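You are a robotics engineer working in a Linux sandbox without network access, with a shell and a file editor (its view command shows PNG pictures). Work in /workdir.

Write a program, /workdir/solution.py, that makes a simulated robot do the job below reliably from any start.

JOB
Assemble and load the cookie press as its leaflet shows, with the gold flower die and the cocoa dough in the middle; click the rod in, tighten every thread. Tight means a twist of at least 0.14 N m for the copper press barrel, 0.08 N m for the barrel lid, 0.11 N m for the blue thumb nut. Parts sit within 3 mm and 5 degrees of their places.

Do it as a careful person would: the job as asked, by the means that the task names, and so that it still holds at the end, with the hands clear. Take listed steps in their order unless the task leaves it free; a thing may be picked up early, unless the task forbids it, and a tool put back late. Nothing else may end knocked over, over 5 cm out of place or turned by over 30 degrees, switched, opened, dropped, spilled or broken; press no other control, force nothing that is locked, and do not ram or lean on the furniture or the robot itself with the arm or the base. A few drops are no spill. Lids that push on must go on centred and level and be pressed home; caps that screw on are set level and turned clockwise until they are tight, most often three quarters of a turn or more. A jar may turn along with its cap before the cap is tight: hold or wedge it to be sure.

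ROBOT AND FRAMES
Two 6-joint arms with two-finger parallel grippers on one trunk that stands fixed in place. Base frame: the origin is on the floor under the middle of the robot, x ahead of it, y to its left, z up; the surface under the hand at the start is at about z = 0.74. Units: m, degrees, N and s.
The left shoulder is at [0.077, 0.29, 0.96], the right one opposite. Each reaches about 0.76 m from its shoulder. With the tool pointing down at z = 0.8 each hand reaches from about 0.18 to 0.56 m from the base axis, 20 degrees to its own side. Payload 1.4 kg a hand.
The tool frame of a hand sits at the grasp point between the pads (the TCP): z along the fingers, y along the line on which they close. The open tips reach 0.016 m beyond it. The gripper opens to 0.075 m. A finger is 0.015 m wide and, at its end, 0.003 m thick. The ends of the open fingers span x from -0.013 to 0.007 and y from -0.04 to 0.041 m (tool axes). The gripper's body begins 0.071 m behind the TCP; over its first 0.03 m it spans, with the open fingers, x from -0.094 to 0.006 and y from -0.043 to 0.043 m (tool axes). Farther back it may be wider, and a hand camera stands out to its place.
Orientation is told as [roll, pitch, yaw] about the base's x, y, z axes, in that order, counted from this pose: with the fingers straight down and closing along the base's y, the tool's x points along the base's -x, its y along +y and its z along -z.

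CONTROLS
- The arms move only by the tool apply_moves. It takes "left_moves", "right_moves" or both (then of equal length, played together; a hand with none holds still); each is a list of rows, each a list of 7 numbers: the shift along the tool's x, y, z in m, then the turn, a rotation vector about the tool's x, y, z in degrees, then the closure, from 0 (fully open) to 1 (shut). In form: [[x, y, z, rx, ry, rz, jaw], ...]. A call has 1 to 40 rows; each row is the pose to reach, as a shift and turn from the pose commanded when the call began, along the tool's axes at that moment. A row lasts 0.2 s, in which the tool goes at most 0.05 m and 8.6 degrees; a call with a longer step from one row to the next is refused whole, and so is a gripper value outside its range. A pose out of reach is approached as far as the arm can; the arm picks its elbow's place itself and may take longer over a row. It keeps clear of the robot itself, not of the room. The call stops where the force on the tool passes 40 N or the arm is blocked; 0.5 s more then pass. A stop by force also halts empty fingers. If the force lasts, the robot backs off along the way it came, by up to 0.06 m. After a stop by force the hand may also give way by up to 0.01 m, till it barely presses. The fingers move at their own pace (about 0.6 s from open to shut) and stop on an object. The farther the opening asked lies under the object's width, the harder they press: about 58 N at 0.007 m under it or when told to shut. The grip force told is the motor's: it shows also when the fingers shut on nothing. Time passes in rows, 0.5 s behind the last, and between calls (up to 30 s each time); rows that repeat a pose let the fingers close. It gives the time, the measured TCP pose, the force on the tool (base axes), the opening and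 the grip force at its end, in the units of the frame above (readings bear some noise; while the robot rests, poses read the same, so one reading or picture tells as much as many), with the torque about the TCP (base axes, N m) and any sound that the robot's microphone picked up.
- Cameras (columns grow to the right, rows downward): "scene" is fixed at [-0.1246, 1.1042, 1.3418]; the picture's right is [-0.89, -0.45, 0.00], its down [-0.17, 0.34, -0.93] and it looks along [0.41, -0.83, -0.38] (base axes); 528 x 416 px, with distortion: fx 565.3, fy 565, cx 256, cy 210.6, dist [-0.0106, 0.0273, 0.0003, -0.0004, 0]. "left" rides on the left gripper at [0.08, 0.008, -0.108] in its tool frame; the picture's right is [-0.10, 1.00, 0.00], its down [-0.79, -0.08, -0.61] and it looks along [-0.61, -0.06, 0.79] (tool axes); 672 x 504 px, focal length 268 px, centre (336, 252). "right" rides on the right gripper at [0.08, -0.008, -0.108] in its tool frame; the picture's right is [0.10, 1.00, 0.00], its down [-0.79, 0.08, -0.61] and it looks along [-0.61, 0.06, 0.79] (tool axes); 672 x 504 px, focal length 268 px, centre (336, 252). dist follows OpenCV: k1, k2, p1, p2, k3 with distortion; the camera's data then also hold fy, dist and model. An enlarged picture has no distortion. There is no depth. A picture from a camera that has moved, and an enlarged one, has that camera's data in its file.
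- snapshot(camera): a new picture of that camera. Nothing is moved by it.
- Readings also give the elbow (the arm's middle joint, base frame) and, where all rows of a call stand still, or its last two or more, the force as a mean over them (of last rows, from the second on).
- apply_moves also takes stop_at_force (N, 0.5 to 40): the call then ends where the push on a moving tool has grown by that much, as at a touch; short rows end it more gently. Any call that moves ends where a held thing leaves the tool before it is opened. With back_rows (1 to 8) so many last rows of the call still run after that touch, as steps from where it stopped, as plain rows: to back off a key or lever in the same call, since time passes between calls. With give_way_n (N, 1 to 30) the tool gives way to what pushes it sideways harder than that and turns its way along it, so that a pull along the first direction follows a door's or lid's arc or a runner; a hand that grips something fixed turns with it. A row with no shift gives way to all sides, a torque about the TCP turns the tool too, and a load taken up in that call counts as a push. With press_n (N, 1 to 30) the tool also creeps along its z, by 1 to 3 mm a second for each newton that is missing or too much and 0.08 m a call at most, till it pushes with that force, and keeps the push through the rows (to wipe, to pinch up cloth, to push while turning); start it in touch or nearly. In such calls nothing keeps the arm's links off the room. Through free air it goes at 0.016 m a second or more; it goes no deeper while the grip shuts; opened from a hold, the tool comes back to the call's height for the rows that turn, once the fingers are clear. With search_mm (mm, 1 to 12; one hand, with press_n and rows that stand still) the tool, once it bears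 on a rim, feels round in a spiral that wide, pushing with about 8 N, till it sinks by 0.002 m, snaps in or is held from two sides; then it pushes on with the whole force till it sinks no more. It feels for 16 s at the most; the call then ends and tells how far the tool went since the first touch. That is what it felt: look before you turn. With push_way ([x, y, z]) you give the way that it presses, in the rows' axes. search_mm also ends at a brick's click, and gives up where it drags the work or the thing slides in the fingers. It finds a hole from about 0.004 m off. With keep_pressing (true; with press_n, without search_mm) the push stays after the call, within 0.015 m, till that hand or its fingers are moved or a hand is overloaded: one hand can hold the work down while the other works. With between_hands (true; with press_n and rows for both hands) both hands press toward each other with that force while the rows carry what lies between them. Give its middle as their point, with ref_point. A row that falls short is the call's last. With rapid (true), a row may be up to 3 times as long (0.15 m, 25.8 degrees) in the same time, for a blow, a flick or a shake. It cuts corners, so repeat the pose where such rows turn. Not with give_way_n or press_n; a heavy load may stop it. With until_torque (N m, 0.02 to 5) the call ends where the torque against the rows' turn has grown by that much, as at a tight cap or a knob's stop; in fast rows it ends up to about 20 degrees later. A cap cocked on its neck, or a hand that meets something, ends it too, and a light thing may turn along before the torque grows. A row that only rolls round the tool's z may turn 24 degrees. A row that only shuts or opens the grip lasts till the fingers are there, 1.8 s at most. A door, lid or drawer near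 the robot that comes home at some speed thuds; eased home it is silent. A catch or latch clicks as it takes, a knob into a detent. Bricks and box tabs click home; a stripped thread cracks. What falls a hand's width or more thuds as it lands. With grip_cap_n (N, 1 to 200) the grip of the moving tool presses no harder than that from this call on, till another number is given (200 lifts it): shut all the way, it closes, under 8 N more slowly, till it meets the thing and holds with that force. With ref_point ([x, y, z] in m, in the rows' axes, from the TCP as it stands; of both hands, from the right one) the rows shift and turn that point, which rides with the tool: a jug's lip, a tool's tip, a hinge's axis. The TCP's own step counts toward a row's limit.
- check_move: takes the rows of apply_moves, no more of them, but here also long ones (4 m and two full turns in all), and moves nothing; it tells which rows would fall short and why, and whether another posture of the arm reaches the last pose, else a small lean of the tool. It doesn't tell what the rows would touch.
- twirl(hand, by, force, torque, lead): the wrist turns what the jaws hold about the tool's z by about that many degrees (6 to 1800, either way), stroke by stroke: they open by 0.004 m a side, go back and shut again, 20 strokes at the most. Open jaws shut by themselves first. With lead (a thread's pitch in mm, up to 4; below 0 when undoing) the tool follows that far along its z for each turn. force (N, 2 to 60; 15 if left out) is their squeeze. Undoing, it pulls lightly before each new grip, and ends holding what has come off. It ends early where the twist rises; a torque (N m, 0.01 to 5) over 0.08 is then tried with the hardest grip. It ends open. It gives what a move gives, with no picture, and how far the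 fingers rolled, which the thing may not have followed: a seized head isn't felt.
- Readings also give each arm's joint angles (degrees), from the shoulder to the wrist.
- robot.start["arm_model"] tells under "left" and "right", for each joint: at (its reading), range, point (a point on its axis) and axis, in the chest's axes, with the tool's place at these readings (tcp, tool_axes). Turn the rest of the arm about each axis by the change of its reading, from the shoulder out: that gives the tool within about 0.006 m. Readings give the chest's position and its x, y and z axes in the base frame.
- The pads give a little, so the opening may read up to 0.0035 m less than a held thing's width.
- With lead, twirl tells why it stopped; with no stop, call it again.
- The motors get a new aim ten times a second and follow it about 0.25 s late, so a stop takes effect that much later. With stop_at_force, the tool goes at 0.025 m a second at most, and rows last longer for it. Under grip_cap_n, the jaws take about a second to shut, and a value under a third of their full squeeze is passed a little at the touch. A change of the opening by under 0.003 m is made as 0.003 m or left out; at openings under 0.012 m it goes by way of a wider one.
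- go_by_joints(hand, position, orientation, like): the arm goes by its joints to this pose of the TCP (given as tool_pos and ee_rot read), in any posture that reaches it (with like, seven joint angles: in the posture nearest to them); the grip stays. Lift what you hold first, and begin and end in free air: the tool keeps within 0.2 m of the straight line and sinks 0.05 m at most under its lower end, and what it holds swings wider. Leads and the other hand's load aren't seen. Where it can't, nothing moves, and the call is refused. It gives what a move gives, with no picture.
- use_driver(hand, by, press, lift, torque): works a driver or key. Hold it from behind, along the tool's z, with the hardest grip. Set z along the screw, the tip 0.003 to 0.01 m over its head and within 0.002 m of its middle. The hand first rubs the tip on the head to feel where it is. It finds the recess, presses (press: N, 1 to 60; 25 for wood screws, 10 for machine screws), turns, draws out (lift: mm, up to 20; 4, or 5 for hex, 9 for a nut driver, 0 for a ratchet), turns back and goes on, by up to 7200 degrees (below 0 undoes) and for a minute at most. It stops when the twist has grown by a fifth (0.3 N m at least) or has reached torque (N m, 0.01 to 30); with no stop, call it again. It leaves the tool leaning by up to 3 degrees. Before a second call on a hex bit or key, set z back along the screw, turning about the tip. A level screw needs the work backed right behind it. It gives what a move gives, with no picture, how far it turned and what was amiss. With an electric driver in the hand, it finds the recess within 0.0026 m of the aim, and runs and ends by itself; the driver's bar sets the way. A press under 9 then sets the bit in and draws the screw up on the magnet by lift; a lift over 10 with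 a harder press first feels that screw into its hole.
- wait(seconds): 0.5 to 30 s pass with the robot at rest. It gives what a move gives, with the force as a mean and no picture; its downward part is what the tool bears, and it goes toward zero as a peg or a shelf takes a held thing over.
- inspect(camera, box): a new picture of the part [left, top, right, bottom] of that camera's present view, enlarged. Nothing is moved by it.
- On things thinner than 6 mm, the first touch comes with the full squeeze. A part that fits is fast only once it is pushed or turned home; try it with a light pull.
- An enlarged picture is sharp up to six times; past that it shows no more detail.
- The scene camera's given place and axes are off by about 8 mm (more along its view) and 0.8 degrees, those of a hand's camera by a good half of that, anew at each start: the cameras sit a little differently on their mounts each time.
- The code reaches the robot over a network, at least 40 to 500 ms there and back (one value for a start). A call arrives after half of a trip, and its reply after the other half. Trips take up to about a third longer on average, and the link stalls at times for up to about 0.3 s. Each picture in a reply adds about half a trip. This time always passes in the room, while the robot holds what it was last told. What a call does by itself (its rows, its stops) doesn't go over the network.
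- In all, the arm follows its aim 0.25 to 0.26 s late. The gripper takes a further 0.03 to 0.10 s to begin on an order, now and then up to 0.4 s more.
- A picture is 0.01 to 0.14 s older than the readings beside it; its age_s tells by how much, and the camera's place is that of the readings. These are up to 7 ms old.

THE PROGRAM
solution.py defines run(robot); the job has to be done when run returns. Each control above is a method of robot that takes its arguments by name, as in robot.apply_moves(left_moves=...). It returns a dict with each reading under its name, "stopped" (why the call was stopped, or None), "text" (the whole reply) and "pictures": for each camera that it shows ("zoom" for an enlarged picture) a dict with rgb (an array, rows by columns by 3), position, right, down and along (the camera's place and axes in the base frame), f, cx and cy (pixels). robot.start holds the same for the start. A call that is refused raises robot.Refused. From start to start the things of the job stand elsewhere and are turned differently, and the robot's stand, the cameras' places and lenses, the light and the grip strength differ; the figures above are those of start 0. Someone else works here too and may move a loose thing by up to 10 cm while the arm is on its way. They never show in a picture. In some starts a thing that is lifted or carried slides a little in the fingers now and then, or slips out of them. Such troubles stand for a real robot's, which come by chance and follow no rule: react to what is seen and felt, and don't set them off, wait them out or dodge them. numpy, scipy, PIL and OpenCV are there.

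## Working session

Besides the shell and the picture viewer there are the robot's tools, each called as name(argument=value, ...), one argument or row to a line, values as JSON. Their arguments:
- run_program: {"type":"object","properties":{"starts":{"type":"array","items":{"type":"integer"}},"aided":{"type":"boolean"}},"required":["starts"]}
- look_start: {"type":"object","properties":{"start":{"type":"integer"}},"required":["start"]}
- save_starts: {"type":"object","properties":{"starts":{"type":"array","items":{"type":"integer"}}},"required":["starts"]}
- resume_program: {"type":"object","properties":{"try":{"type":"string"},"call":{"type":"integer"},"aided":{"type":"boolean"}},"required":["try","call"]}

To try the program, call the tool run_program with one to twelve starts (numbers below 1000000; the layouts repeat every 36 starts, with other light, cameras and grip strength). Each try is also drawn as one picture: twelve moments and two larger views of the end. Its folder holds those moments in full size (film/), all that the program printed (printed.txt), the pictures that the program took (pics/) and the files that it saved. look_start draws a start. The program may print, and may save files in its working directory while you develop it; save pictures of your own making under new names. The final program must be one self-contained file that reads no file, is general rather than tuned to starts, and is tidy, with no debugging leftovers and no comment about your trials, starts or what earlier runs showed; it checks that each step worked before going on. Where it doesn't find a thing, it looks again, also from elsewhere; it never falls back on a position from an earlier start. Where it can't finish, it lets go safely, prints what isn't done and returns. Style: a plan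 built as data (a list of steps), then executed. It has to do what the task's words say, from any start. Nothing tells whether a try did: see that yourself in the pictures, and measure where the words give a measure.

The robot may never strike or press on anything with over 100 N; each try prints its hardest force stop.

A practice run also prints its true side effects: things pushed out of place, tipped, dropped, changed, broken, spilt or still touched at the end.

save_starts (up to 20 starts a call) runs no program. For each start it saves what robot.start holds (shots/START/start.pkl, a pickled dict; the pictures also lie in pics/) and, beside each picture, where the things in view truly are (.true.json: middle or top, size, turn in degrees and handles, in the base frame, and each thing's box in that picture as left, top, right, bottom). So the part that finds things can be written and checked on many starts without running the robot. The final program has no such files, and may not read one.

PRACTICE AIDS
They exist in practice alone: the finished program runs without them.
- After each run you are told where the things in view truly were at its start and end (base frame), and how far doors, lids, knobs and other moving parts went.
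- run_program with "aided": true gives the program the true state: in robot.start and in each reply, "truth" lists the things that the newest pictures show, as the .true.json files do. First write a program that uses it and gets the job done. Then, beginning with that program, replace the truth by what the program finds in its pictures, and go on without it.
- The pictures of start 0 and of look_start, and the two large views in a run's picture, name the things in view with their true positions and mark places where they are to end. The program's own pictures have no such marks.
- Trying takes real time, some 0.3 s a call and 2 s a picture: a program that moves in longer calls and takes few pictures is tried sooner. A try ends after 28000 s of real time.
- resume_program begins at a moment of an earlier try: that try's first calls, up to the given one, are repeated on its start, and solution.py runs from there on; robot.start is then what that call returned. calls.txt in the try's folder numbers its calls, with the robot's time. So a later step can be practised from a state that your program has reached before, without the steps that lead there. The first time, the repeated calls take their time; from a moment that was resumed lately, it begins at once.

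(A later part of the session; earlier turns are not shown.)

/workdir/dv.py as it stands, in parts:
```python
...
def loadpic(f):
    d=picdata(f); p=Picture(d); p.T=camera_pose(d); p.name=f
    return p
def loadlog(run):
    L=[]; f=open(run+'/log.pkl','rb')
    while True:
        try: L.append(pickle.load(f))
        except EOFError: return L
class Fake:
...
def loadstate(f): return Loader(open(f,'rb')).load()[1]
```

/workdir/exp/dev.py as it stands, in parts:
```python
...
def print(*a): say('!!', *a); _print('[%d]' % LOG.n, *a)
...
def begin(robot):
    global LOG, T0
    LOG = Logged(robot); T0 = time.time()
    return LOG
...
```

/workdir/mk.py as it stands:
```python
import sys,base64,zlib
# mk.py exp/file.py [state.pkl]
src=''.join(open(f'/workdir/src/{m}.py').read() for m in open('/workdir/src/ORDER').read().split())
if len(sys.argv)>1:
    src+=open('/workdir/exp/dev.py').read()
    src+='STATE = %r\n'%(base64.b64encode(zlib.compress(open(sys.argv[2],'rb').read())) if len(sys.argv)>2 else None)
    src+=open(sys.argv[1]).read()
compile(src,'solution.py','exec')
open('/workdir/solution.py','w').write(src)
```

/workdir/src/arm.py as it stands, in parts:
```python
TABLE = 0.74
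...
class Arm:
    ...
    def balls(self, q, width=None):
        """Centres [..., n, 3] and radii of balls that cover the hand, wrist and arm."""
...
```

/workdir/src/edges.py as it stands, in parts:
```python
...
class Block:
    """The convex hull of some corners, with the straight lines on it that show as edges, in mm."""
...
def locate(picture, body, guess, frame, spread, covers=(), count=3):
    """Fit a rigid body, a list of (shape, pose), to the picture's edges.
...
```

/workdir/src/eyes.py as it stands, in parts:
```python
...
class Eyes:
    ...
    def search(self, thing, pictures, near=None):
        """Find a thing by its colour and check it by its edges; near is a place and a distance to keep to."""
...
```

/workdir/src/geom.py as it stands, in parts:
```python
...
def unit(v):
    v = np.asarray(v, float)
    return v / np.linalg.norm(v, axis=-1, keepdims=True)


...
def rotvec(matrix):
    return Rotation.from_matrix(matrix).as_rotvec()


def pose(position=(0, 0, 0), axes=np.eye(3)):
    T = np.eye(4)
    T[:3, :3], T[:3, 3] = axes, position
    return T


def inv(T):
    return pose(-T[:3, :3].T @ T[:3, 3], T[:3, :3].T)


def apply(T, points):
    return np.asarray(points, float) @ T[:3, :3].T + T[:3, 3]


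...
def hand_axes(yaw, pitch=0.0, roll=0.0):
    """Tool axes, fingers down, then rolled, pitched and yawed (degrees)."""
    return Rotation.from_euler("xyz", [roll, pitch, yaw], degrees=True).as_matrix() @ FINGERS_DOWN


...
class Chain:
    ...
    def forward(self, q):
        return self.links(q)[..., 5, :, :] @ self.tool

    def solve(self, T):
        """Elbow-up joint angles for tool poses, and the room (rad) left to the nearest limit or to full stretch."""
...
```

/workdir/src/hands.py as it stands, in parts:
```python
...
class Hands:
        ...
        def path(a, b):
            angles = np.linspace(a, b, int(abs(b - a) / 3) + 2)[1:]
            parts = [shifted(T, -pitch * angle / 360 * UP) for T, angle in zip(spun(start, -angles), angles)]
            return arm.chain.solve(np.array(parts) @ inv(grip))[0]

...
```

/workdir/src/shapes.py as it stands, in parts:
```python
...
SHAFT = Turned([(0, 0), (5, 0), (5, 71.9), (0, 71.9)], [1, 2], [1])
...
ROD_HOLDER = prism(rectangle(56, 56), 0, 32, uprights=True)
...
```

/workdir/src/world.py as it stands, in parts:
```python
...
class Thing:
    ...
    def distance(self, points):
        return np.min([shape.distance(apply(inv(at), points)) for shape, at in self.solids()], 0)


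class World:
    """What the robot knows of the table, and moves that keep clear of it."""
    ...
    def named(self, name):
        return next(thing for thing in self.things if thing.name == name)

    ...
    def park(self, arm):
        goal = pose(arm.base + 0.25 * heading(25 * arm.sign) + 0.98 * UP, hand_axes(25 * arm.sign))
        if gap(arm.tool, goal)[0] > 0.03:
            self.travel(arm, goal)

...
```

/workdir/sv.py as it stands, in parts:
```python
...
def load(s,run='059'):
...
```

```bash
cd /workdir && cat > t44.py <<'EOF'
from dv import *
import re
F=Fake('runs/068_start5'); W=World(F)
for side,key,tools,text in pickle.load(open('runs/068_start5/scan.pkl','rb')):
    arm=getattr(W,side); m=re.search(r'row (\d+): ([^;]*); short by ([\d.]+)',text)
    if side=='right' and key[3]==0 and key[1]>0.77: continue
    if not m: print(side[0],key,'ok all'); continue
    k=int(m.group(1))-1; q,room=arm.chain.solve(tools[k]); c,r=arm.balls(q,0.075); d=W.shelf.distance(c)-r
    i=np.argmin(d[:-8]); j=np.argmin(d[-8:])
    print(side[0],key,'x %.3f'%tools[k][0,3],m.group(2)[-16:],m.group(3),'room %.2f'%room,'hand %.0f ball %d'%(d[i]*1000,i),c[i]*1000,'arm %.0f %d'%(d[-8:][j]*1000,j))
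EOF
python3 t44.py
```

```text
l (0.02, 0.76, -74, 0) x 0.220 the robot's body 0.007 room 0.95 hand 13 ball 28 [174.2    3.75 812.  ] arm 63 6
l (0.02, 0.76, -30, 0) x 0.195 the robot's body 0.006 room 0.99 hand -38 ball 45 [118.76  64.02 881.  ] arm 63 6
l (0.02, 0.76, 0, 0) ok all
l (0.02, 0.76, -120, 0) x 0.260 the robot's body 0.005 room 0.95 hand 16 ball 31 [174.6  -36.96 818.  ] arm 63 6
l (0.02, 0.76, -74, 25) x 0.230 the robot's body 0.004 room 0.69 hand 17 ball 28 [178.07  25.14 808.39] arm 59 7
l (0.02, 0.8, -74, 0) x 0.220 the robot's body 0.007 room 0.81 hand 13 ball 28 [174.2    3.75 852.  ] arm 68 7
l (0.02, 0.86, -74, 0) x 0.200 the robot's body 0.007 room 0.62 hand -0 ball 25 [156.94   8.7  892.  ] arm 89 7
l (0.02, 0.92, -74, 0) ok all
l (0.12, 0.76, -90, 0) x 0.225 the robot's body 0.003 room 0.73 hand 16 ball 28 [176.51 116.99 812.  ] arm 63 6
l (0.12, 0.76, 30, 0) x 0.195 the robot's body 0.005 room 0.54 hand -38 ball 45 [118.73  76.   881.  ] arm 63 6
l (0.3, 0.76, 90, 0) x 0.220 the robot's body 0.007 room 0.26 hand 10 ball 12 [171.46 302.95 812.  ] arm 63 6
l (0.3, 0.76, 0, 0) x 0.200 the robot's body 0.007 room 0.32 hand -38 ball 45 [111.99 300.   881.  ] arm 63 6
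l (0.3, 0.76, -90, 0) x 0.225 the robot's body 0.003 room 0.27 hand 16 ball 28 [176.53 296.98 812.  ] arm 63 6
l (0.3, 0.76, 0, -10) x 0.175 the robot's body 0.006 room 0.37 hand -25 ball 45 [109.33 300.   894.45] arm 68 6
l (-0.1, 0.76, -70, 20) x 0.230 the robot's body 0.003 room 1.22 hand 14 ball 45 [187.55  16.6  843.6 ] arm 55 7
l (-0.1, 0.9, -70, 85) x 0.210 the robot's body 0.006 room 0.12 hand -8 ball 45 [166.15  20.48 822.87] arm 28 6
l (0.02, 0.76, -45, 30) x 0.265 the robot's body 0.006 room 0.67 hand -6 ball 45 [168.32 116.68 820.78] arm 53 6
r (0.02, 0.76, -74, 0) x 0.220 the robot's body 0.006 room 0.95 hand 13 ball 12 [174.21  -3.73 812.  ] arm 63 6
r (0.02, 0.76, -30, 0) x 0.195 the robot's body 0.006 room 0.99 hand -38 ball 45 [118.78 -64.01 881.  ] arm 63 6
r (0.02, 0.76, 0, 0) ok all
r (0.02, 0.76, -120, 0) x 0.260 the robot's body 0.004 room 0.95 hand 16 ball 15 [174.6   36.97 818.  ] arm 63 6
r (0.02, 0.76, -74, 25) x 0.230 the robot's body 0.003 room 0.69 hand 17 ball 12 [178.08 -25.13 808.4 ] arm 59 7
r (0.12, 0.76, -90, 0) x 0.220 the robot's body 0.008 room 0.72 hand 11 ball 12 [ 171.51 -116.97  812.  ] arm 63 7
r (0.12, 0.76, 30, 0) x 0.195 the robot's body 0.005 room 0.53 hand -38 ball 45 [118.75 -76.   881.  ] arm 63 6
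r (0.3, 0.76, 90, 0) x 0.220 the robot's body 0.008 room 0.26 hand 10 ball 28 [ 171.48 -302.97  812.  ] arm 63 6
r (0.3, 0.76, 0, 0) x 0.200 the robot's body 0.006 room 0.32 hand -38 ball 45 [ 112.01 -300.    881.  ] arm 63 6
r (0.3, 0.76, -90, 0) x 0.220 the robot's body 0.008 room 0.26 hand 11 ball 12 [ 171.53 -296.95  812.  ] arm 63 6
r (0.3, 0.76, 0, -10) x 0.175 the robot's body 0.006 room 0.37 hand -25 ball 45 [ 109.36 -300.    894.44] arm 68 6
r (-0.1, 0.76, -70, 20) x 0.225 the robot's body 0.007 room 1.23 hand 9 ball 45 [182.57 -16.59 843.61] arm 49 7
r (-0.1, 0.9, -70, 85) x 0.210 the robot's body 0.006 room 0.11 hand -8 ball 45 [166.15 -20.48 822.89] arm 28 6
r (0.02, 0.76, -45, 30) x 0.265 the robot's body 0.005 room 0.67 hand -6 ball 45 [ 168.33 -116.67  820.79] arm 53 6
```

```bash
cd /workdir && cat > exp/g1.py <<'EOF'
def run(robot):
    robot = begin(robot); W = World(robot); out = []
    rng = np.random.default_rng(1)
    arm = W.left; W.park(arm)
    while len(out) < 150:
        y, yaw, lean = rng.uniform(-0.15, 0.16), rng.uniform(-150, 30), rng.choice([-10, 0, 0, 10, 20, 30, 45])
        jaw = rng.choice([0, 0.45])
        if rng.random() < 0.6:
            z = rng.choice([0.76, 0.76, 0.79, 0.82, 0.85, 0.88]); at = [[x, y, z] for x in np.arange(0.33, 0.16, -0.005)]
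        else:
            x = rng.uniform(0.15, 0.24); at = [[x, y, z] for z in np.arange(0.93, 0.755, -0.005)]
        tools = np.array([pose(p, hand_axes(yaw, -lean)) for p in at])
        if arm.chain.solve(tools)[1].min() < 0.05: continue
        steps = inv(arm.chain.forward(arm.aim)) @ tools
        rows = np.c_[steps[:, :3, 3], np.degrees(rotvec(steps[:, :3, :3])), np.full(len(at), jaw)]
        out.append((arm.side, jaw, tools, robot.check_move(left_moves=rows.tolist())['text']))
    pickle.dump(out, open('scan.pkl', 'wb'))
EOF
python3 mk.py exp/g1.py
```

```text
(no output)
```

resume_program(
  try="068_start5",
  call=1,
)

```text
start 5: the program ran to its end; ended at 20 s after 150 calls; force stops 0; side effects: none; picture: runs/069_start5/film.png
truly, at the start (base frame, m): cookie press foot middle [0.572, -0.137, 0.756], turned 54.0 degrees; flower die middle [0.422, 0.176, 0.763], turned -100.0 degrees; honey dough round middle [0.376, -0.182, 0.759], turned -90.0 degrees; cocoa dough round middle [0.314, -0.146, 0.759], turned -90.0 degrees; honey dough round middle [0.314, -0.218, 0.759], turned -90.0 degrees; press piston middle [0.393, 0.036, 0.753], turned -57.0 degrees; press handle middle [0.589, -0.022, 0.746], turned -66.0 degrees; copper press barrel middle [0.44, 0.325, 0.765], turned 8.0 degrees; piston rod middle [0.456, -0.044, 0.795], turned -87.0 degrees; barrel lid middle [0.229, 0.016, 0.751], turned -57.0 degrees; blue thumb nut middle [0.213, -0.199, 0.748], turned 65.0 degrees; sugar bee middle [0.495, 0.41, 0.764], turned 0.0 degrees; sugar flower middle [0.495, 0.455, 0.762], turned 0.0 degrees; dough plate middle [0.335, -0.182, 0.746], turned -90.0 degrees; sugar bee middle [0.495, 0.5, 0.764], turned 0.0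 degrees; star die middle [0.343, 0.19, 0.763], turned -100.0 degrees
truly, at the end (base frame, m): cookie press foot middle [0.572, -0.137, 0.756], turned 54.0 degrees; flower die middle [0.422, 0.176, 0.763], turned -100.0 degrees; honey dough round middle [0.376, -0.182, 0.759], turned -90.0 degrees; cocoa dough round middle [0.314, -0.146, 0.759], turned -90.0 degrees; honey dough round middle [0.314, -0.218, 0.759], turned -90.0 degrees; press piston middle [0.393, 0.036, 0.753], turned -57.0 degrees; press handle middle [0.589, -0.022, 0.746], turned -66.0 degrees; copper press barrel middle [0.44, 0.325, 0.765], turned 8.0 degrees; piston rod middle [0.456, -0.044, 0.795], turned -87.0 degrees; barrel lid middle [0.229, 0.016, 0.751], turned -57.0 degrees; blue thumb nut middle [0.213, -0.199, 0.748], turned 65.0 degrees; sugar bee middle [0.495, 0.41, 0.764], turned 0.0 degrees; sugar flower middle [0.495, 0.455, 0.762], turned 0.0 degrees; sugar bee middle [0.495, 0.5, 0.764], turned 0.0 degrees; star die middle [0.343, 0.19, 0.763], turned -100.0 degrees; sugar flower middle [0.495, 0.545, 0.762], turned 0.0 degrees
```

```bash
cd /workdir && cat > t44.py <<'EOF'
from dv import *
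import re
F=Fake('runs/068_start5'); W=World(F); arm=W.left
C=[];R=[];Y=[];I=[]
for i,(side,jaw,tools,text) in enumerate(pickle.load(open('runs/069_start5/scan.pkl','rb'))):
    m=re.search(r'row (\d+): ([^;]*); short by ([\d.]+)',text); k=int(m.group(1))-1 if m else len(tools)
    if k==0: continue
    for j,y in ((k-1,1),(k,0)):
        if j<len(tools):
            c,r=arm.balls(arm.chain.solve(tools[j])[0],0.0751*(1-jaw)); C.append(c[:-8]); R.append(r[:-8]); Y.append(y)
C,R,Y=np.array(C),np.array(R),np.array(Y); print(len(Y),(Y==0).sum())
def clear(x):
    xf,zt,zb,m,cam=x
    d=np.linalg.norm(np.maximum(np.stack([C[...,0]-xf,np.maximum(C[...,2]-zt,zb-C[...,2])],-1),0),axis=-1)-R-m
    d[:,-1]+=cam
    return d
def cost(x):
    d=clear(x).min(1); return np.where(Y==1,np.minimum(d,0),3*np.maximum(d,0))*1000
for x0 in ([.15,.85,.82,.02,0],[.14,.86,.80,.03,0.01]):
    x=optimize.least_squares(cost,x0,x_scale=.01).x; e=cost(x); print(x*1000,'too strict',np.percentile(-e[Y==1],[50,90,100]),'too lax',np.percentile(e[Y==0]/3,[50,90,100]))
d=clear(x); print([(int(d[i].argmin()),round(d[i].min()*1000)) for i in np.argsort(-np.abs(e))[:12]])
for x in ([.15,.85,.82,.02,0.008],[.15,.845,.80,.02,0.008]):
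    e=cost(x); print(x,'too strict',np.percentile(-e[Y==1],[50,90,100]),'too lax',np.percentile(e[Y==0]/3,[50,90,100]))
EOF
python3 t44.py; grep -n "shelf\|SHELF" src/*.py | cut -c1-150
```

```text
274 124
[185.23 867.73 819.96  -3.65  16.38] too strict [ 0.35  6.26 11.35] too lax [0.   1.15 1.89]
[ 185.51  869.72 -376.57   -4.19   17.22] too strict [-0.    6.81 10.81] too lax [0.   1.66 1.69]
[(32, -11), (32, -11), (34, -9), (32, -8), (28, -7), (28, -7), (28, -7), (12, -7), (12, -7), (28, -7), (12, -7), (28, -7)]
[0.15, 0.85, 0.82, 0.02, 0.008] too strict [ 4.25 11.41 12.7 ] too lax [ 0.    9.01 13.88]
[0.15, 0.845, 0.8, 0.02, 0.008] too strict [ 1.73  7.4  11.23] too lax [ 0.   10.29 15.43]
src/parts.py:90:STANDS = {"plate": [PLATE], "rod holder": [ROD_HOLDER], "die holder": [DIE_HOLDER], "other die": [DIE], "shelf": [SHELF]}
src/shapes.py:32:SHELF = prism(rectangle(300, 920), 820, 895)
src/world.py:37:        self.shelf = Thing("shelf", np.eye(4))
src/world.py:80:                          (self.shelf.distance(centres[..., :-8, :]) - radii[:-8]).min(-1))
src/world.py:156:        return found + [(shape, back @ T) for shape, T in other.hand_solids() + self.shelf.solids()]
```

```bash
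cd /workdir && cat > t45.py <<'EOF'
from dv import *
# rod fit vs holder fit / piston fit in the same picture, along the line of sight
for run in ['067_start1','067_start3','067_start5','067_start6','060_start0','060_start2','060_start4']:
    L=loadlog('runs/'+run); fs=[d for n,k,tag,d in L if k=='note' and tag=='find' and d['T'] is not None]
    job=loadstate('runs/%s/state_09.pkl'%run) if Fake('runs/'+run) else None
    out=[]
    for d in [d for d in fs if d['name']=='rod' and d['n']>200][:2]:
        p=loadpic(glob.glob('runs/%s/pics/%03d_*.png'%(run,d['n']))[0]); C=d['C']; back=inv(C)
        H=pose([*d['T'][:2,3],TABLE],job.world.named('rod holder').T[:3,:3])
        top=Block(np.array([(x,y,z) for x in(-28,28) for y in(-28,28) for z in(0,32)]))
        body=[(ROD_HOLDER,np.eye(4))]
        f=locate(p,body,back@H,back@pose(H[:3,3]),[.003,.003,.002,.01,.01,.05],[(s,back@d['T']) for s in (SHAFT,)])
        if f: 
            way=unit((d['T']-C)[:3,3]*[1,1,0]); e=apply(d['T'],[0,0,.024])-apply(C@f.T,[0,0,.032]); out.append('%.1f/%.1f z%.1f (%.2f,%.0f)'%(e@way*1000,np.cross(way,e)[2]*1000,e[2]*1000,f.support,f.seen*1000))
    print(run,out)
EOF
ls runs/067_start1/pics | head -3; python3 t45.py 2>&1 | tail -9
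```

```text
000_left.json
000_left.png
000_right.json
Traceback (most recent call last):
  File "/workdir/t45.py", line 8, in <module>
    p=loadpic(glob.glob('runs/%s/pics/%03d_*.png'%(run,d['n']))[0]); C=d['C']; back=inv(C)
              ~~~~~~~~~~~~~~~~~~~~~~~~~~~~~~~~~~~~~~~~~~~~~~~~~^^^
IndexError: list index out of range
```

```bash
cd /workdir && ls runs/067_start1/pics | sed -n '60,64p;$p'; ls runs/067_start1/pics | wc -l; grep -n "inspect\|snapshot" runs/067_start1/calls.txt | sed -n '1,2p;30,31p'; du -sh runs; df -h . | tail -1
```

```text
078_zoom.png
081_zoom.json
081_zoom.png
092_zoom.json
092_zoom.png
953_zoom.png
348
3:3 11.1 s snapshot
5:5 14.0 s snapshot
75:75 190.9 s inspect
82:82 200.0 s inspect
1.4G	runs
/dev/vda        252G  3.0G   79G   4% /
```

```bash
cd /workdir && cat >> dv.py <<'EOF'
def picfiles(run,L):
    fs=sorted([f for f in glob.glob(run+'/pics/*.png') if not os.path.basename(f).startswith('000')],key=lambda f:int(os.path.basename(f).split('_')[0]))
    return dict(zip([x[0] for x in L if x[1] in('inspect','snapshot')],fs))
EOF
sed -i "s|p=loadpic(glob.glob('runs/%s/pics/%03d_\*.png'%(run,d\['n'\]))\[0\])|p=loadpic(picfiles('runs/'+run,L)[d['n']])|" t45.py && python3 t45.py 2>&1 | tail -9
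```

```text
067_start1 ['-1.3/-0.1 z1.1 (0.95,212)', '-2.6/0.1 z1.9 (0.91,211)']
067_start3 ['-1.2/0.1 z1.3 (0.95,272)', '-0.8/0.1 z0.8 (0.91,257)']
067_start5 ['-0.6/-0.1 z1.2 (0.96,244)', '-0.2/-0.1 z1.0 (0.92,217)']
067_start6 ['-0.6/0.1 z1.0 (0.95,272)', '-0.8/-0.1 z1.1 (0.95,232)']
060_start0 ['-0.5/-0.1 z0.9 (0.96,246)', '0.1/-0.1 z0.9 (0.95,228)']
060_start2 ['-1.0/-0.1 z1.1 (0.95,291)', '-0.7/-0.1 z0.7 (0.93,271)']
060_start4 ['-0.0/-0.1 z0.7 (0.95,274)', '0.6/-0.2 z0.7 (0.93,239)']
```

```bash
cd /workdir && wc -l src/*.py && cat src/arm.py
```

```text
   290 src/arm.py
   263 src/edges.py
   159 src/eyes.py
   163 src/geom.py
   185 src/hands.py
   380 src/job.py
    94 src/parts.py
   183 src/planner.py
    32 src/shapes.py
    98 src/sight.py
   208 src/world.py
  2055 total


TABLE = 0.74
FINGER = np.array([(6.5, 0, 15.7), (-4.6, 0, 15.8), (-16.9, 0, 2.2), (-34.6, 0, -24.9), (6.45, 2.5, 15.25), (7.6, 6.6, -13.2),
                   (9.3, 20, -49.7), (6.1, 1.7, 15.8), (7, 0, -50), (-50, 0, -50), (-4.6, 2.5, 15.3), (-45, 18, -50)])
PALM = Block([(x, y, z) for x in (-94, 9) for y in (-50, 50) for z in (-62, -125)])
FINGER_BALLS = np.array([(5, 1.5, 14.5, 1.5), (-3, 1.5, 14.5, 1.5), (4.5, 2, 7, 2.5), (-9, 2, 7, 2), (4, 2.5, -2, 3),
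                         (-17, 2, -2, 2.5), (4, 3.5, -15, 4), (-12, 3.5, -15, 4), (-27, 3, -15, 4), (1, 7, -32, 7),
                         (-22, 7, -32, 7), (-44, 5, -32, 6), (-3, 11, -52, 11), (-35, 11, -52, 11), (-62, 8, -48, 9),
                         (-92, 8, -58, 9)]) / 1000
HAND_BALLS = np.array([(x, y, -86, 15) for x in (-9, -44, -79) for y in (-28, 0, 28)]
                      + [(-44, 0, -122, 32), (-44, 0, -160, 34), (15, 0, -118, 14), (50, 0, -122, 14),
                         (88, 0, -121, 24)]) / 1000
FRICTION = np.radians([0.2, 0.8, 0.5, 0.2, 0.22, 0.22])
SCATTER = np.radians([0.06, 0.17, 0.3, 0.13, 0.05, 0.1])
STIFFNESS = np.array([80, 80, 80, 10, 10, 10])
FULL_GRIP = 200


class Trouble(Exception):
    """A step did not go as it should."""


class Lost(Trouble):
    """A thing is not where it should be."""

    def __init__(self, thing, where):
        super().__init__(f"the {thing.name} is not {where}")
        self.thing = thing


class Lines(Block):
    """Edges that hide nothing."""

    def hides(self, points, eye):
        return np.zeros(len(points), bool)


class Arm:
    """One arm with its camera. Joint angles q and poses are true ones: the readings plus the offsets found."""

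    def __init__(self, robot, side):
        start = robot.start
        self.robot, self.side = robot, side
        self.sign = 1 if side == "left" else -1
        self.chain = self.told = Chain(start["arm_model"][side], pose(start["chest position"], np.array(start["chest axes"]).T))
        self.base = self.chain.points[0] * [1, 1, 0]
        self.offsets, self.errors, self.heard = np.zeros(6), np.zeros(14), ""
        self.note(start)
        along, right = unit([-0.6095, -0.06 * self.sign, 0.7905]), unit([-0.098 * self.sign, 0.9952, 0])
        self.told_mount = camera_pose({"position": [0.0798, 0.008 * self.sign, -0.1077], "right": right,
                                       "down": np.cross(along, right), "along": along})
        self.mount = self.seen_mount = self.told_mount
        self.aim, self.adrift = self.reading, False
        self.friction, self.sag, self.way = FRICTION.copy(), np.zeros(6), np.zeros(6)
        self.doubt = np.array([np.diag([0.004, 0.25 * friction]) ** 2 for friction in FRICTION])
        self.jaw, self.held, self.strained, self.anchored = 0.0, None, False, False
        self.fingers = [Block(FINGER * [1, s, 1]) for s in (-1, 1)]

    def note(self, reply):
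        told = {key[len(self.side) + 1:]: value for key, value in reply.items() if key.startswith(self.side + "_")}
        self.reading = self.told.solve(pose(told["tool_pos"], hand_axes(*told["ee_rot"][::-1])))[0]
        self.width, self.squeeze = told["width"], told["grasp_force"]
        self.force, self.torque = np.array(told.get("mean force", told["ft_force"])), np.array(told["torque"])
        self.stopped = reply["stopped"]
        self.heard += " ".join(line for line in reply["text"].splitlines() if "heard" in line)

    @property
    def q(self):
        return self.reading + self.offsets

    @property
    def tool(self):
        return self.chain.forward(self.q)

    def hand_solids(self):
        tool = self.tool
        return [(finger, tool @ pose([0, s * self.width / 2, 0])) for finger, s in zip(self.fingers, (-1, 1))] + [(PALM, tool)]

    def balls(self, q, width=None):
        """Centres [..., n, 3] and radii of balls that cover the hand, wrist and arm."""
        links = self.chain.links(q)
        tool = links[..., 5, :, :] @ self.chain.tool
        half = np.array([0, (max(self.width, 0.0751 * (1 - self.jaw)) if width is None else width) / 2, 0, 0])
        hand = np.vstack([FINGER_BALLS + half, (FINGER_BALLS + half) * [1, -1, 1, 1], HAND_BALLS])
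        centres = [np.einsum("...ij,nj->...ni", tool[..., :3, :3], hand[:, :3]) + tool[..., None, :3, 3]]
        p = self.chain.points
        on_links = [(1, p[1:2] + np.outer([0.5, 0.75, 1], p[2] - p[1])), (2, p[2:3] + np.outer([0.25, 0.5, 0.75, 1], p[3] - p[2])),
                    (3, np.array([p[4] + 0.02 * unit(p[4] - self.chain.wrist)]))]
        for link, points in on_links:
            T = links[..., link, :, :]
            centres.append(np.einsum("...ij,nj->...ni", T[..., :3, :3], points) + T[..., None, :3, 3])
        return np.concatenate(centres, -2), np.r_[hand[:, 3], np.full(8, 0.042)]

    def send(self, aims, **options):
        """Play commanded joint angles as rows."""
        tools = self.chain.forward(np.vstack([self.aim, aims]))
        counts = [int(max(np.divide(gap(a, b), (0.048, 8.4))) / (3 if options.get("rapid") else 1)) + 1 for a, b in zip(tools, tools[1:])]
        aims = np.vstack([np.linspace(a, b, n + 1)[1:] for a, b, n in zip(np.vstack([self.aim, aims]), aims, counts)])
        for first in range(0, len(aims), 40):
            part = aims[first:first + 40]
            steps = inv(self.chain.forward(self.aim)) @ self.chain.forward(part)
            rows = np.c_[steps[:, :3, 3], np.degrees(rotvec(steps[:, :3, :3])), np.full(len(part), self.jaw)]
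            self.note(self.robot.apply_moves(**{self.side + "_moves": rows.tolist()}, **options))
            self.aim = part[-1]
            if self.stopped or "press_n" in options or "give_way_n" in options:
                self.lose_aim()
                break

    def lose_aim(self):
        self.aim, self.adrift, self.way = self.reading + self.sag, True, np.zeros(6)
        self.doubt[:, 0, 0] += 1e-4

    def regain_aim(self):
        if self.adrift:
            T = self.told.forward(self.reading)
            self.note(self.robot.go_by_joints(hand=self.side, position=T[:3, 3].tolist(), orientation=rpy(T[:3, :3]).tolist()))
            self.aim, self.adrift, self.sag, self.way = self.told.solve(T)[0], False, np.zeros(6), np.zeros(6)

    def follow(self, path, speed, steady=False, learn=True, push=0.0, **options):
        """Move along joint angles at a speed in m a row, leading each joint by its friction and by a downward push in N."""
        path = np.vstack([self.q, path])
        tools = self.chain.forward(path)
        shift = np.linalg.norm(np.diff(tools[:, :3, 3], axis=0), axis=1)
        turn = np.linalg.norm(rotvec(np.swapaxes(tools[:-1, :3, :3], 1, 2) @ tools[1:, :3, :3]), axis=1)
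        turn = np.maximum(turn, np.abs(np.diff(path, axis=0)).max(1))
        rows = np.r_[0, np.cumsum(np.maximum(shift / speed, turn / min(0.4 if options.get("rapid") else 0.14 if steady else 0.1, 5 * speed)) + 1e-9)]
        count = int(rows[-1] * (1 if steady else 1.5)) + (1 if steady else 2)
        share = np.arange(count + 1) / count
        share = share if steady else share ** 2 * (3 - 2 * share)
        goals = np.stack([np.interp(share * rows[-1], rows, joint) for joint in path.T], 1)
        aims, mark, way = [], goals[0], np.zeros(6)
        for goal in goals[1:]:
            moves = np.abs(goal - mark) > 5e-4
            way, mark = np.where(moves, np.sign(goal - mark), way), np.where(moves, goal, mark)
            aims.append(goal - self.offsets + self.sag + self.friction * way + (self.bearing(goal, (0, 0, 0), push) if push else 0))
        before, self.way, self.strained = self.reading, way, True
        self.send(np.array(aims), **options)
        self.doubt[:, 0, 0] += 1e-4 * shift.sum() + 1e-7
        if learn and not (self.stopped or options or push):
            surprise = np.clip(self.aim - self.reading - self.sag - self.friction * way, -0.02, 0.02)
            stuck = np.abs(self.reading - before) < 5e-4
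            surprise = np.where(stuck, np.abs(goals[-1] - goals[0]).clip(0, 0.003) * way, surprise)
            self.learn(surprise, np.abs(mark - goals[0]) > 5e-4, 0.002 + 0.06 * speed)

    def learn(self, surprise, moved, noise):
        """A Kalman step for each joint's sag and friction, from how far it ended off its expected place."""
        effect = np.stack([moved, self.way * moved], 1)
        spread = np.einsum("jab,jb->ja", self.doubt, effect)
        gain = spread / (np.sum(spread * effect, 1) + noise ** 2)[:, None]
        self.doubt -= gain[:, :, None] * spread[:, None]
        self.sag = self.sag + gain[:, 0] * surprise
        self.friction = np.clip(self.friction + gain[:, 1] * surprise, 0.3 * FRICTION, 2.5 * FRICTION)

    def line(self, goal, start=None):
        """Joint angles along the straight way to a pose."""
        start = self.tool if start is None else start
        shift, turn = gap(start, goal)
        count = int(max(shift / 0.004, turn / 2)) + 1
        path, room = self.chain.solve(np.array([between(start, goal, (k + 1) / count) for k in range(count)]))
        if room[-1] < -0.02:
            raise Trouble(f"the {self.side} arm cannot reach there")
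        return path

    def slide(self, goal, within=None, point=(0, 0, 0), speed=0.008):
        """Go straight to a pose; with within, correct until a point of the tool is that near."""
        if gap(self.tool, goal)[0] > 0.004 or gap(self.tool, goal)[1] > 1.5:
            self.follow(self.line(goal), speed)
            self.expect_free()
        for attempt in range(8 if within else 0):
            if np.linalg.norm(self.miss(goal, point)) < within * (1 + attempt / 6):
                break
            self.nudge(goal, point)

    def miss(self, goal, point, q=None):
        """How far a point of the tool is from where it should be, with the tool's turn counted as a length."""
        tool = self.chain.forward(self.q if q is None else q)
        return np.r_[apply(goal, point) - apply(tool, point), 0.04 * rotvec(goal[:3, :3] @ tool[:3, :3].T)]

    def nudge(self, goal, point):
        """Correct a small miss with the joints that do it with the least scatter."""
        miss = self.miss(goal, point)
        J = np.array([(miss - self.miss(goal, point, self.q + 1e-4 * joint)) / 1e-4 for joint in np.eye(6)]).T
        choices = []
        for used in np.array(list(np.ndindex((2,) * 6))[1:]):
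            step = np.linalg.lstsq(J * used, miss, rcond=1e-6)[0] * used
            choices.append((np.sum((J @ step - miss) ** 2) + np.sum((J * SCATTER * used) ** 2), step))
        self.follow([self.q + min(choices, key=lambda choice: choice[0])[1]], 0.01, steady=True)
        self.expect_free()

    def bearing(self, q, point, force):
        """How far each joint has to be aimed beyond its place for a point of the tool to push down with a force."""
        heights = apply(np.eye(4), [apply(T, point) for T in self.chain.forward(np.vstack([q, q + 1e-4 * np.eye(6)]))])[:, 2]
        return -force * (heights[1:] - heights[0]) / 1e-4 / STIFFNESS

    def flick(self, depth):
        """Aim that far down and back at once; the hand follows a little over half of the way."""
        self.relax()
        self.send(np.array([self.chain.solve(shifted(self.chain.forward(self.aim), -depth * UP))[0], self.aim]), rapid=True)

    def expect_free(self):
        if self.stopped:
            raise Trouble(f"the {self.side} arm was stopped: {self.stopped}")

    def rest(self):
        """Take a fresh reading."""
        self.note(self.robot.wait(seconds=0.5))
        return self

    def relax(self):
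        """Aim each joint at where it is, so that it rests in the middle of its friction."""
        if self.strained:
            self.way, self.strained = np.zeros(6), False
            self.send(np.array([self.reading + self.sag]))

    def open_on_the_way(self, opening):
        self.jaw = float(np.clip(1 - opening / 0.0751, 0, 1))

    def set_jaw(self, opening, force=None):
        """Open to a width, or shut (opening 0) with a force."""
        self.relax()
        self.jaw = float(np.clip(1 - opening / 0.0751, 0, 1))
        self.doubt[:, 0, 0] += 1e-5
        self.send(np.array([self.aim] * 2), **({} if force is None else {"grip_cap_n": force}))

    def pinch(self, width):
        """Hold something brittle with a few newtons, closing on it a millimetre farther at each try.

        The jaws go by whole millimetres, and squeeze hard if they end short of what was asked: so ask a little less."""
        aim = width + 0.0001
        for _ in range(3):
            self.set_jaw(width + 0.006, FULL_GRIP)
            aim = self.width - math.floor((self.width - aim + 0.001) * 1000) / 1000
            self.jaw = 1 - (aim + 0.00035) / 0.0751
            self.send(np.array([self.aim]))
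            if self.squeeze > 0.9:
                return
            aim -= 0.0005

    def picture(self, points=None):
        """A new picture, enlarged round the points if any are given; T is the camera's pose."""
        box = None
        if points is not None:
            seen = apply(inv(self.tool @ self.mount), points)
            pixels = 267.6 * seen[:, :2] / np.maximum(seen[:, 2:], 0.02) + [336, 252]
            low, high = np.clip(pixels.min(0), 0, [672, 504]), np.clip(pixels.max(0), 0, [672, 504])
            size = np.array([4, 3]) * int(np.clip(np.max((high - low) / [4, 3]) + 1, 28, 168))
            corner = np.clip((low + high - size) / 2, 0, [672, 504] - size).astype(int)
            box = [*corner.tolist(), *(corner + size).tolist()] if size[0] < 600 else None
        if box:
            data = self.robot.inspect(camera=self.side, box=box)["pictures"]["zoom"]
        else:
            data = self.robot.snapshot(camera=self.side)["pictures"][self.side]
        return self.adopt(data)

    def adopt(self, data):
        self.reading = self.told.solve(camera_pose(data) @ inv(self.told_mount))[0]
        picture = Picture(data)
        picture.arm, picture.reading = self, self.reading
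        self.place(picture)
        picture.hand = [(shape, inv(picture.T) @ T) for shape, T in self.hand_solids()]
        return picture

    def place(self, picture):
        picture.T, picture.maps = self.chain.forward(picture.reading + self.offsets) @ self.mount, {}

    def corrected(self, errors):
        """Joint offsets, kinematics and camera mount for errors of the joints (6), the stand (5) and the camera's aim (3)."""
        foot = pose(self.told.points[0])
        stand = foot @ pose(errors[6:9], rot([*errors[9:11], 0])) @ inv(foot)
        return errors[:6], self.told.moved(stand), pose(axes=rot(errors[11:])) @ self.seen_mount

    def find_mount(self, picture):
        """Place the camera on the hand by the edges of the open fingers."""
        body = []
        for s in (-1, 1):
            v = FINGER * [1, s, 1] + [0, s * self.width * 500, 0]
            lines = [(0.9 * v[a] + 0.1 * v[b], 0.1 * v[a] + 0.9 * v[b]) for a, b in ((0, 1), (1, 2), (2, 3), (4, 5), (5, 6))]
            body.append((Lines(v, lines + [(v[7] - [0, 0.4, 0], v[7] + [0, 0.4, 0])]), np.eye(4)))
        guess = inv(self.told_mount)
        fit = locate(picture, body, guess, pose(axes=guess[:3, :3]), [0.005] * 3 + [0.008] * 3)
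        if fit is None or fit.support < 0.5:
            return False
        self.mount = self.seen_mount = inv(fit.T)
        return True


def camera_pose(data):
    u, _, v = np.linalg.svd(np.array([data["right"], data["down"], data["along"]]).T)
    return pose(data["position"], u @ v)
```

```bash
cd /workdir && cat src/hands.py
```

```text
ON_TABLE = np.array([0.004, 0.004, 0.002, 0.004, 0.004, 0.004])
NEARBY = np.array([0.0015, 0.0015, 0.0015, 0.004, 0.004, 0.004])
PERCHED = np.array([0.002, 0.002, 0.003, 0.03, 0.03, 0.004])
IN_HAND = np.array([0.002, 0.0006, 0.002, 0.012, 0.03, 0.01])
SLIPPED = np.array([0.008, 0.002, 0.008, 0.03, 0.15, 0.03])
PAD = np.array([0, 0, 0.012])


def upright(T, position):
    return pose(position, rot(swing(T[:3, 2], UP)) @ T[:3, :3])


def tilt(T):
    return math.degrees(math.acos(min(T[2, 2], 1)))


class Hands:
    """Looking closely, taking, carrying, setting down and turning."""

    def __init__(self, world):
        self.world = world

    def close_up(self, arm, thing, margin):
        corners = thing.corners(self.world.pose_of(thing))
        return arm.picture(corners + margin * unit(corners - corners.mean(0)))

    def spot(self, arm, thing, spread=ON_TABLE, least=0.4):
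        """Measure where a thing stands. A lying barrel is also tried end for end."""
        guesses, fits = [thing.T], []
        if thing.name == "handle" or tilt(thing.T) > 45:
            spread = np.r_[spread[:5], 12 * spread[5]]
        if tilt(thing.T) > 45:
            guesses.append(turned(thing.T, math.pi * UP, thing.middle()))
        for wider in (1, 2.5):
            picture = self.close_up(arm, thing, 2.5 * wider * spread[0])
            fits += [self.world.find(picture, thing, spread * [wider, wider, 1, 1, 1, 1], guess=guess) for guess in guesses]
            fit = max(filter(None, fits), key=lambda fit: fit.merit, default=None)
            if fit and fit.support > 0.6:
                break
        if fit is None or fit.support < least:
            raise Lost(thing, "where it was")
        self.world.move(thing, fit.T)

    def holds(self, arm):
        return abs(arm.width + 0.0015 - PARTS[arm.held.name].width) < 0.006 and arm.squeeze > 0.5

    def feel(self, arm):
        """Measure how the held part lies in the fingers."""
        thing = arm.held
        if not self.holds(arm):
            raise Lost(thing, "in the fingers")
        picture = self.close_up(arm, thing, 0.008)
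        fit = self.world.find(picture, thing, IN_HAND, arm.tool[:3, :3])
        if fit is None or fit.support < 0.5:
            fits = [fit, self.world.find(picture, thing, SLIPPED, arm.tool[:3, :3], count=8)]
            fit = max(filter(None, fits), key=lambda fit: fit.merit, default=None)
        if fit is None or fit.support < 0.25 or np.linalg.norm(thing.middle(fit.T) - thing.middle()) > 0.016:
            raise Lost(thing, "in the fingers")
        thing.grip = inv(arm.tool) @ fit.T

    def approach(self, arm, goal, rise, opening=None):
        """Go to a pose that much above the goal, with the other hand out of the way."""
        if not self.world.other(arm).anchored:
            self.world.park(self.world.other(arm))
        if opening:
            arm.open_on_the_way(opening)
        self.world.travel(arm, shifted(goal, rise * UP))

    def rise(self, arm, height):
        """Go straight up, as far as the arm reaches."""
        for share in (1, 0.75, 0.5, 0.25):
            goal = shifted(arm.tool, share * height * UP)
            if arm.chain.solve(goal)[1] > 0.02:
                return arm.slide(goal, speed=0.012)

    def shut(self, arm, thing, force):
        """Close the fingers on a part; gives its pose in the hand."""
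        part = PARTS[thing.name]
        if force:
            arm.set_jaw(0, force)
        else:
            arm.pinch(part.width)
        if abs(arm.width + 0.0015 - part.width) > 0.004 or arm.squeeze < 0.8:
            arm.set_jaw(opening_for(thing))
            raise Lost(thing, "between the fingers")
        grip = inv(arm.tool) @ thing.T
        return shifted(grip, [0, -apply(grip, apply(inv(grip), PAD) * UP)[1], 0])

    def take(self, thing, move):
        """Take a part and lift it clear."""
        arm, part = move.arm, PARTS[thing.name]
        self.approach(arm, move.start @ move.grasp, part.rise, opening_for(thing))
        planned = inv(thing.T) @ move.start
        for spread in (ON_TABLE, NEARBY):
            before = thing.T
            self.spot(arm, thing, np.maximum(spread, PERCHED) if self.world.on_press(thing.middle()) else spread)
            if gap(before, thing.T)[1] > 25:
                raise Trouble(f"the {thing.name} lies the other way round")
            arm.slide(thing.T @ planned @ move.grasp, within=0.0009, point=PAD)
        thing.T = thing.T @ planned
        thing.grip, arm.held = self.shut(arm, thing, part.force), thing
        self.rise(arm, part.rise)
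        self.feel(arm)

    def bring(self, arm, T, within=None):
        """Take the held part straight to a pose."""
        arm.slide(T @ inv(arm.held.grip), within, arm.held.grip[:3, 3])

    def lower(self, arm, start, end, step):
        """Take the held part down in steps, until it bears on something. Gives the height that it has got to."""
        thing, forces = arm.held, [arm.force[2]]
        for share in np.linspace(0, 1, int((start[2, 3] - end[2, 3]) / step + 0.5) + 1)[1:]:
            goal = between(start, end, share)
            arm.follow(arm.line(goal @ inv(thing.grip)), 0.003, learn=False)
            arm.expect_free()
            lag, felt = self.world.pose_of(thing)[2, 3] - goal[2, 3], arm.force[2] - np.median(forces)
            if lag > 0.004 or lag + felt / 1000 > 0.0045:
                break
            forces.append(arm.force[2])
        arm.relax()
        return self.world.pose_of(thing)[2, 3]

    def let_go(self, arm, opening):
        thing = arm.held
        self.world.pose_of(thing)
        arm.set_jaw(opening)
        arm.held = thing.grip = None

    def set_down(self, arm, T):
        """Put the held part on the table."""
        thing, part = arm.held, PARTS[arm.held.name]
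        self.approach(arm, T @ inv(thing.grip), part.rise)
        self.feel(arm)
        self.bring(arm, shifted(T, 0.006 * UP), 0.002)
        self.lower(arm, shifted(T, 0.006 * UP), shifted(T, -0.009 * UP), 0.003)
        self.let_go(arm, part.opening)
        thing.T = pose([*thing.T[:2, 3], T[2, 3]], T[:3, :3])
        self.rise(arm, part.rise)
        self.spot(arm, thing)

    def turn_to(self, arm, thing, yaw):
        """Swing the open hand round a part on the press to a yaw, and shut it there. Gives the part's pose in the hand."""
        grasp, point = THREADS[thing.name].grasp, thing.T[:3, 3]
        outward = azimuth(point - arm.base)
        now = outward + wrap(rpy(arm.tool[:3, :3])[2] - outward, 360)
        if abs(now - yaw) > 5:
            path = spun(pose(point), np.linspace(now, yaw, int(abs(now - yaw) / 3) + 2)[1:]) @ grasp
            arm.follow(arm.chain.solve(path)[0], 0.06, steady=True, rapid=True)
            arm.expect_free()
        self.spot(arm, thing, NEARBY, 0.3)
        thing.T = spun(pose(thing.T[:3, 3]), [yaw])[0]
        arm.slide(thing.T @ grasp, within=0.0012, point=PAD)
        return self.shut(arm, thing, THREADS[thing.name].force)

    def twist(self, arm, thing, grip, angles, push, limit):
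        """Turn a part clockwise to each of the angles, pushing the harder the more it resists.

        Gives the twist if that passed the limit or the press began to shift, else None."""
        start, pitch = thing.T, THREADS[thing.name].pitch

        def path(a, b):
            angles = np.linspace(a, b, int(abs(b - a) / 3) + 2)[1:]
            parts = [shifted(T, -pitch * angle / 360 * UP) for T, angle in zip(spun(start, -angles), angles)]
            return arm.chain.solve(np.array(parts) @ inv(grip))[0]

        gone, twist, ended = 0.0, 0.0, False
        if push:
            arm.follow(path(0, 0), 0.02, steady=True, push=push)
        for angle in angles:
            push = min(push * (1.15 if twist > 0.6 * limit else 1), 26)
            arm.follow(path(gone, angle), 0.03 if push else 0.05, steady=True, push=push, rapid=not push)
            arm.expect_free()
            gone, twist, now = angle, arm.torque[2], arm.tool @ grip
            if twist > limit:
                twist = (twist + arm.rest().torque[2]) / 2
            ended = twist > limit or np.linalg.norm((now - start)[:2, 3]) > 0.005 or tilt(now) > 3
            if ended:
                break
        gone -= wrap(math.degrees(angle_about(UP, start[:3, 0], now[:3, 0])) + gone, 360)
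        if push or ended:
            arm.follow(path(gone, gone), 0.02, steady=True, push=push / 2)
        thing.T, thing.screwed = shifted(start, -pitch * gone / 360 * UP), thing.screwed + gone
        return twist if ended else None
```

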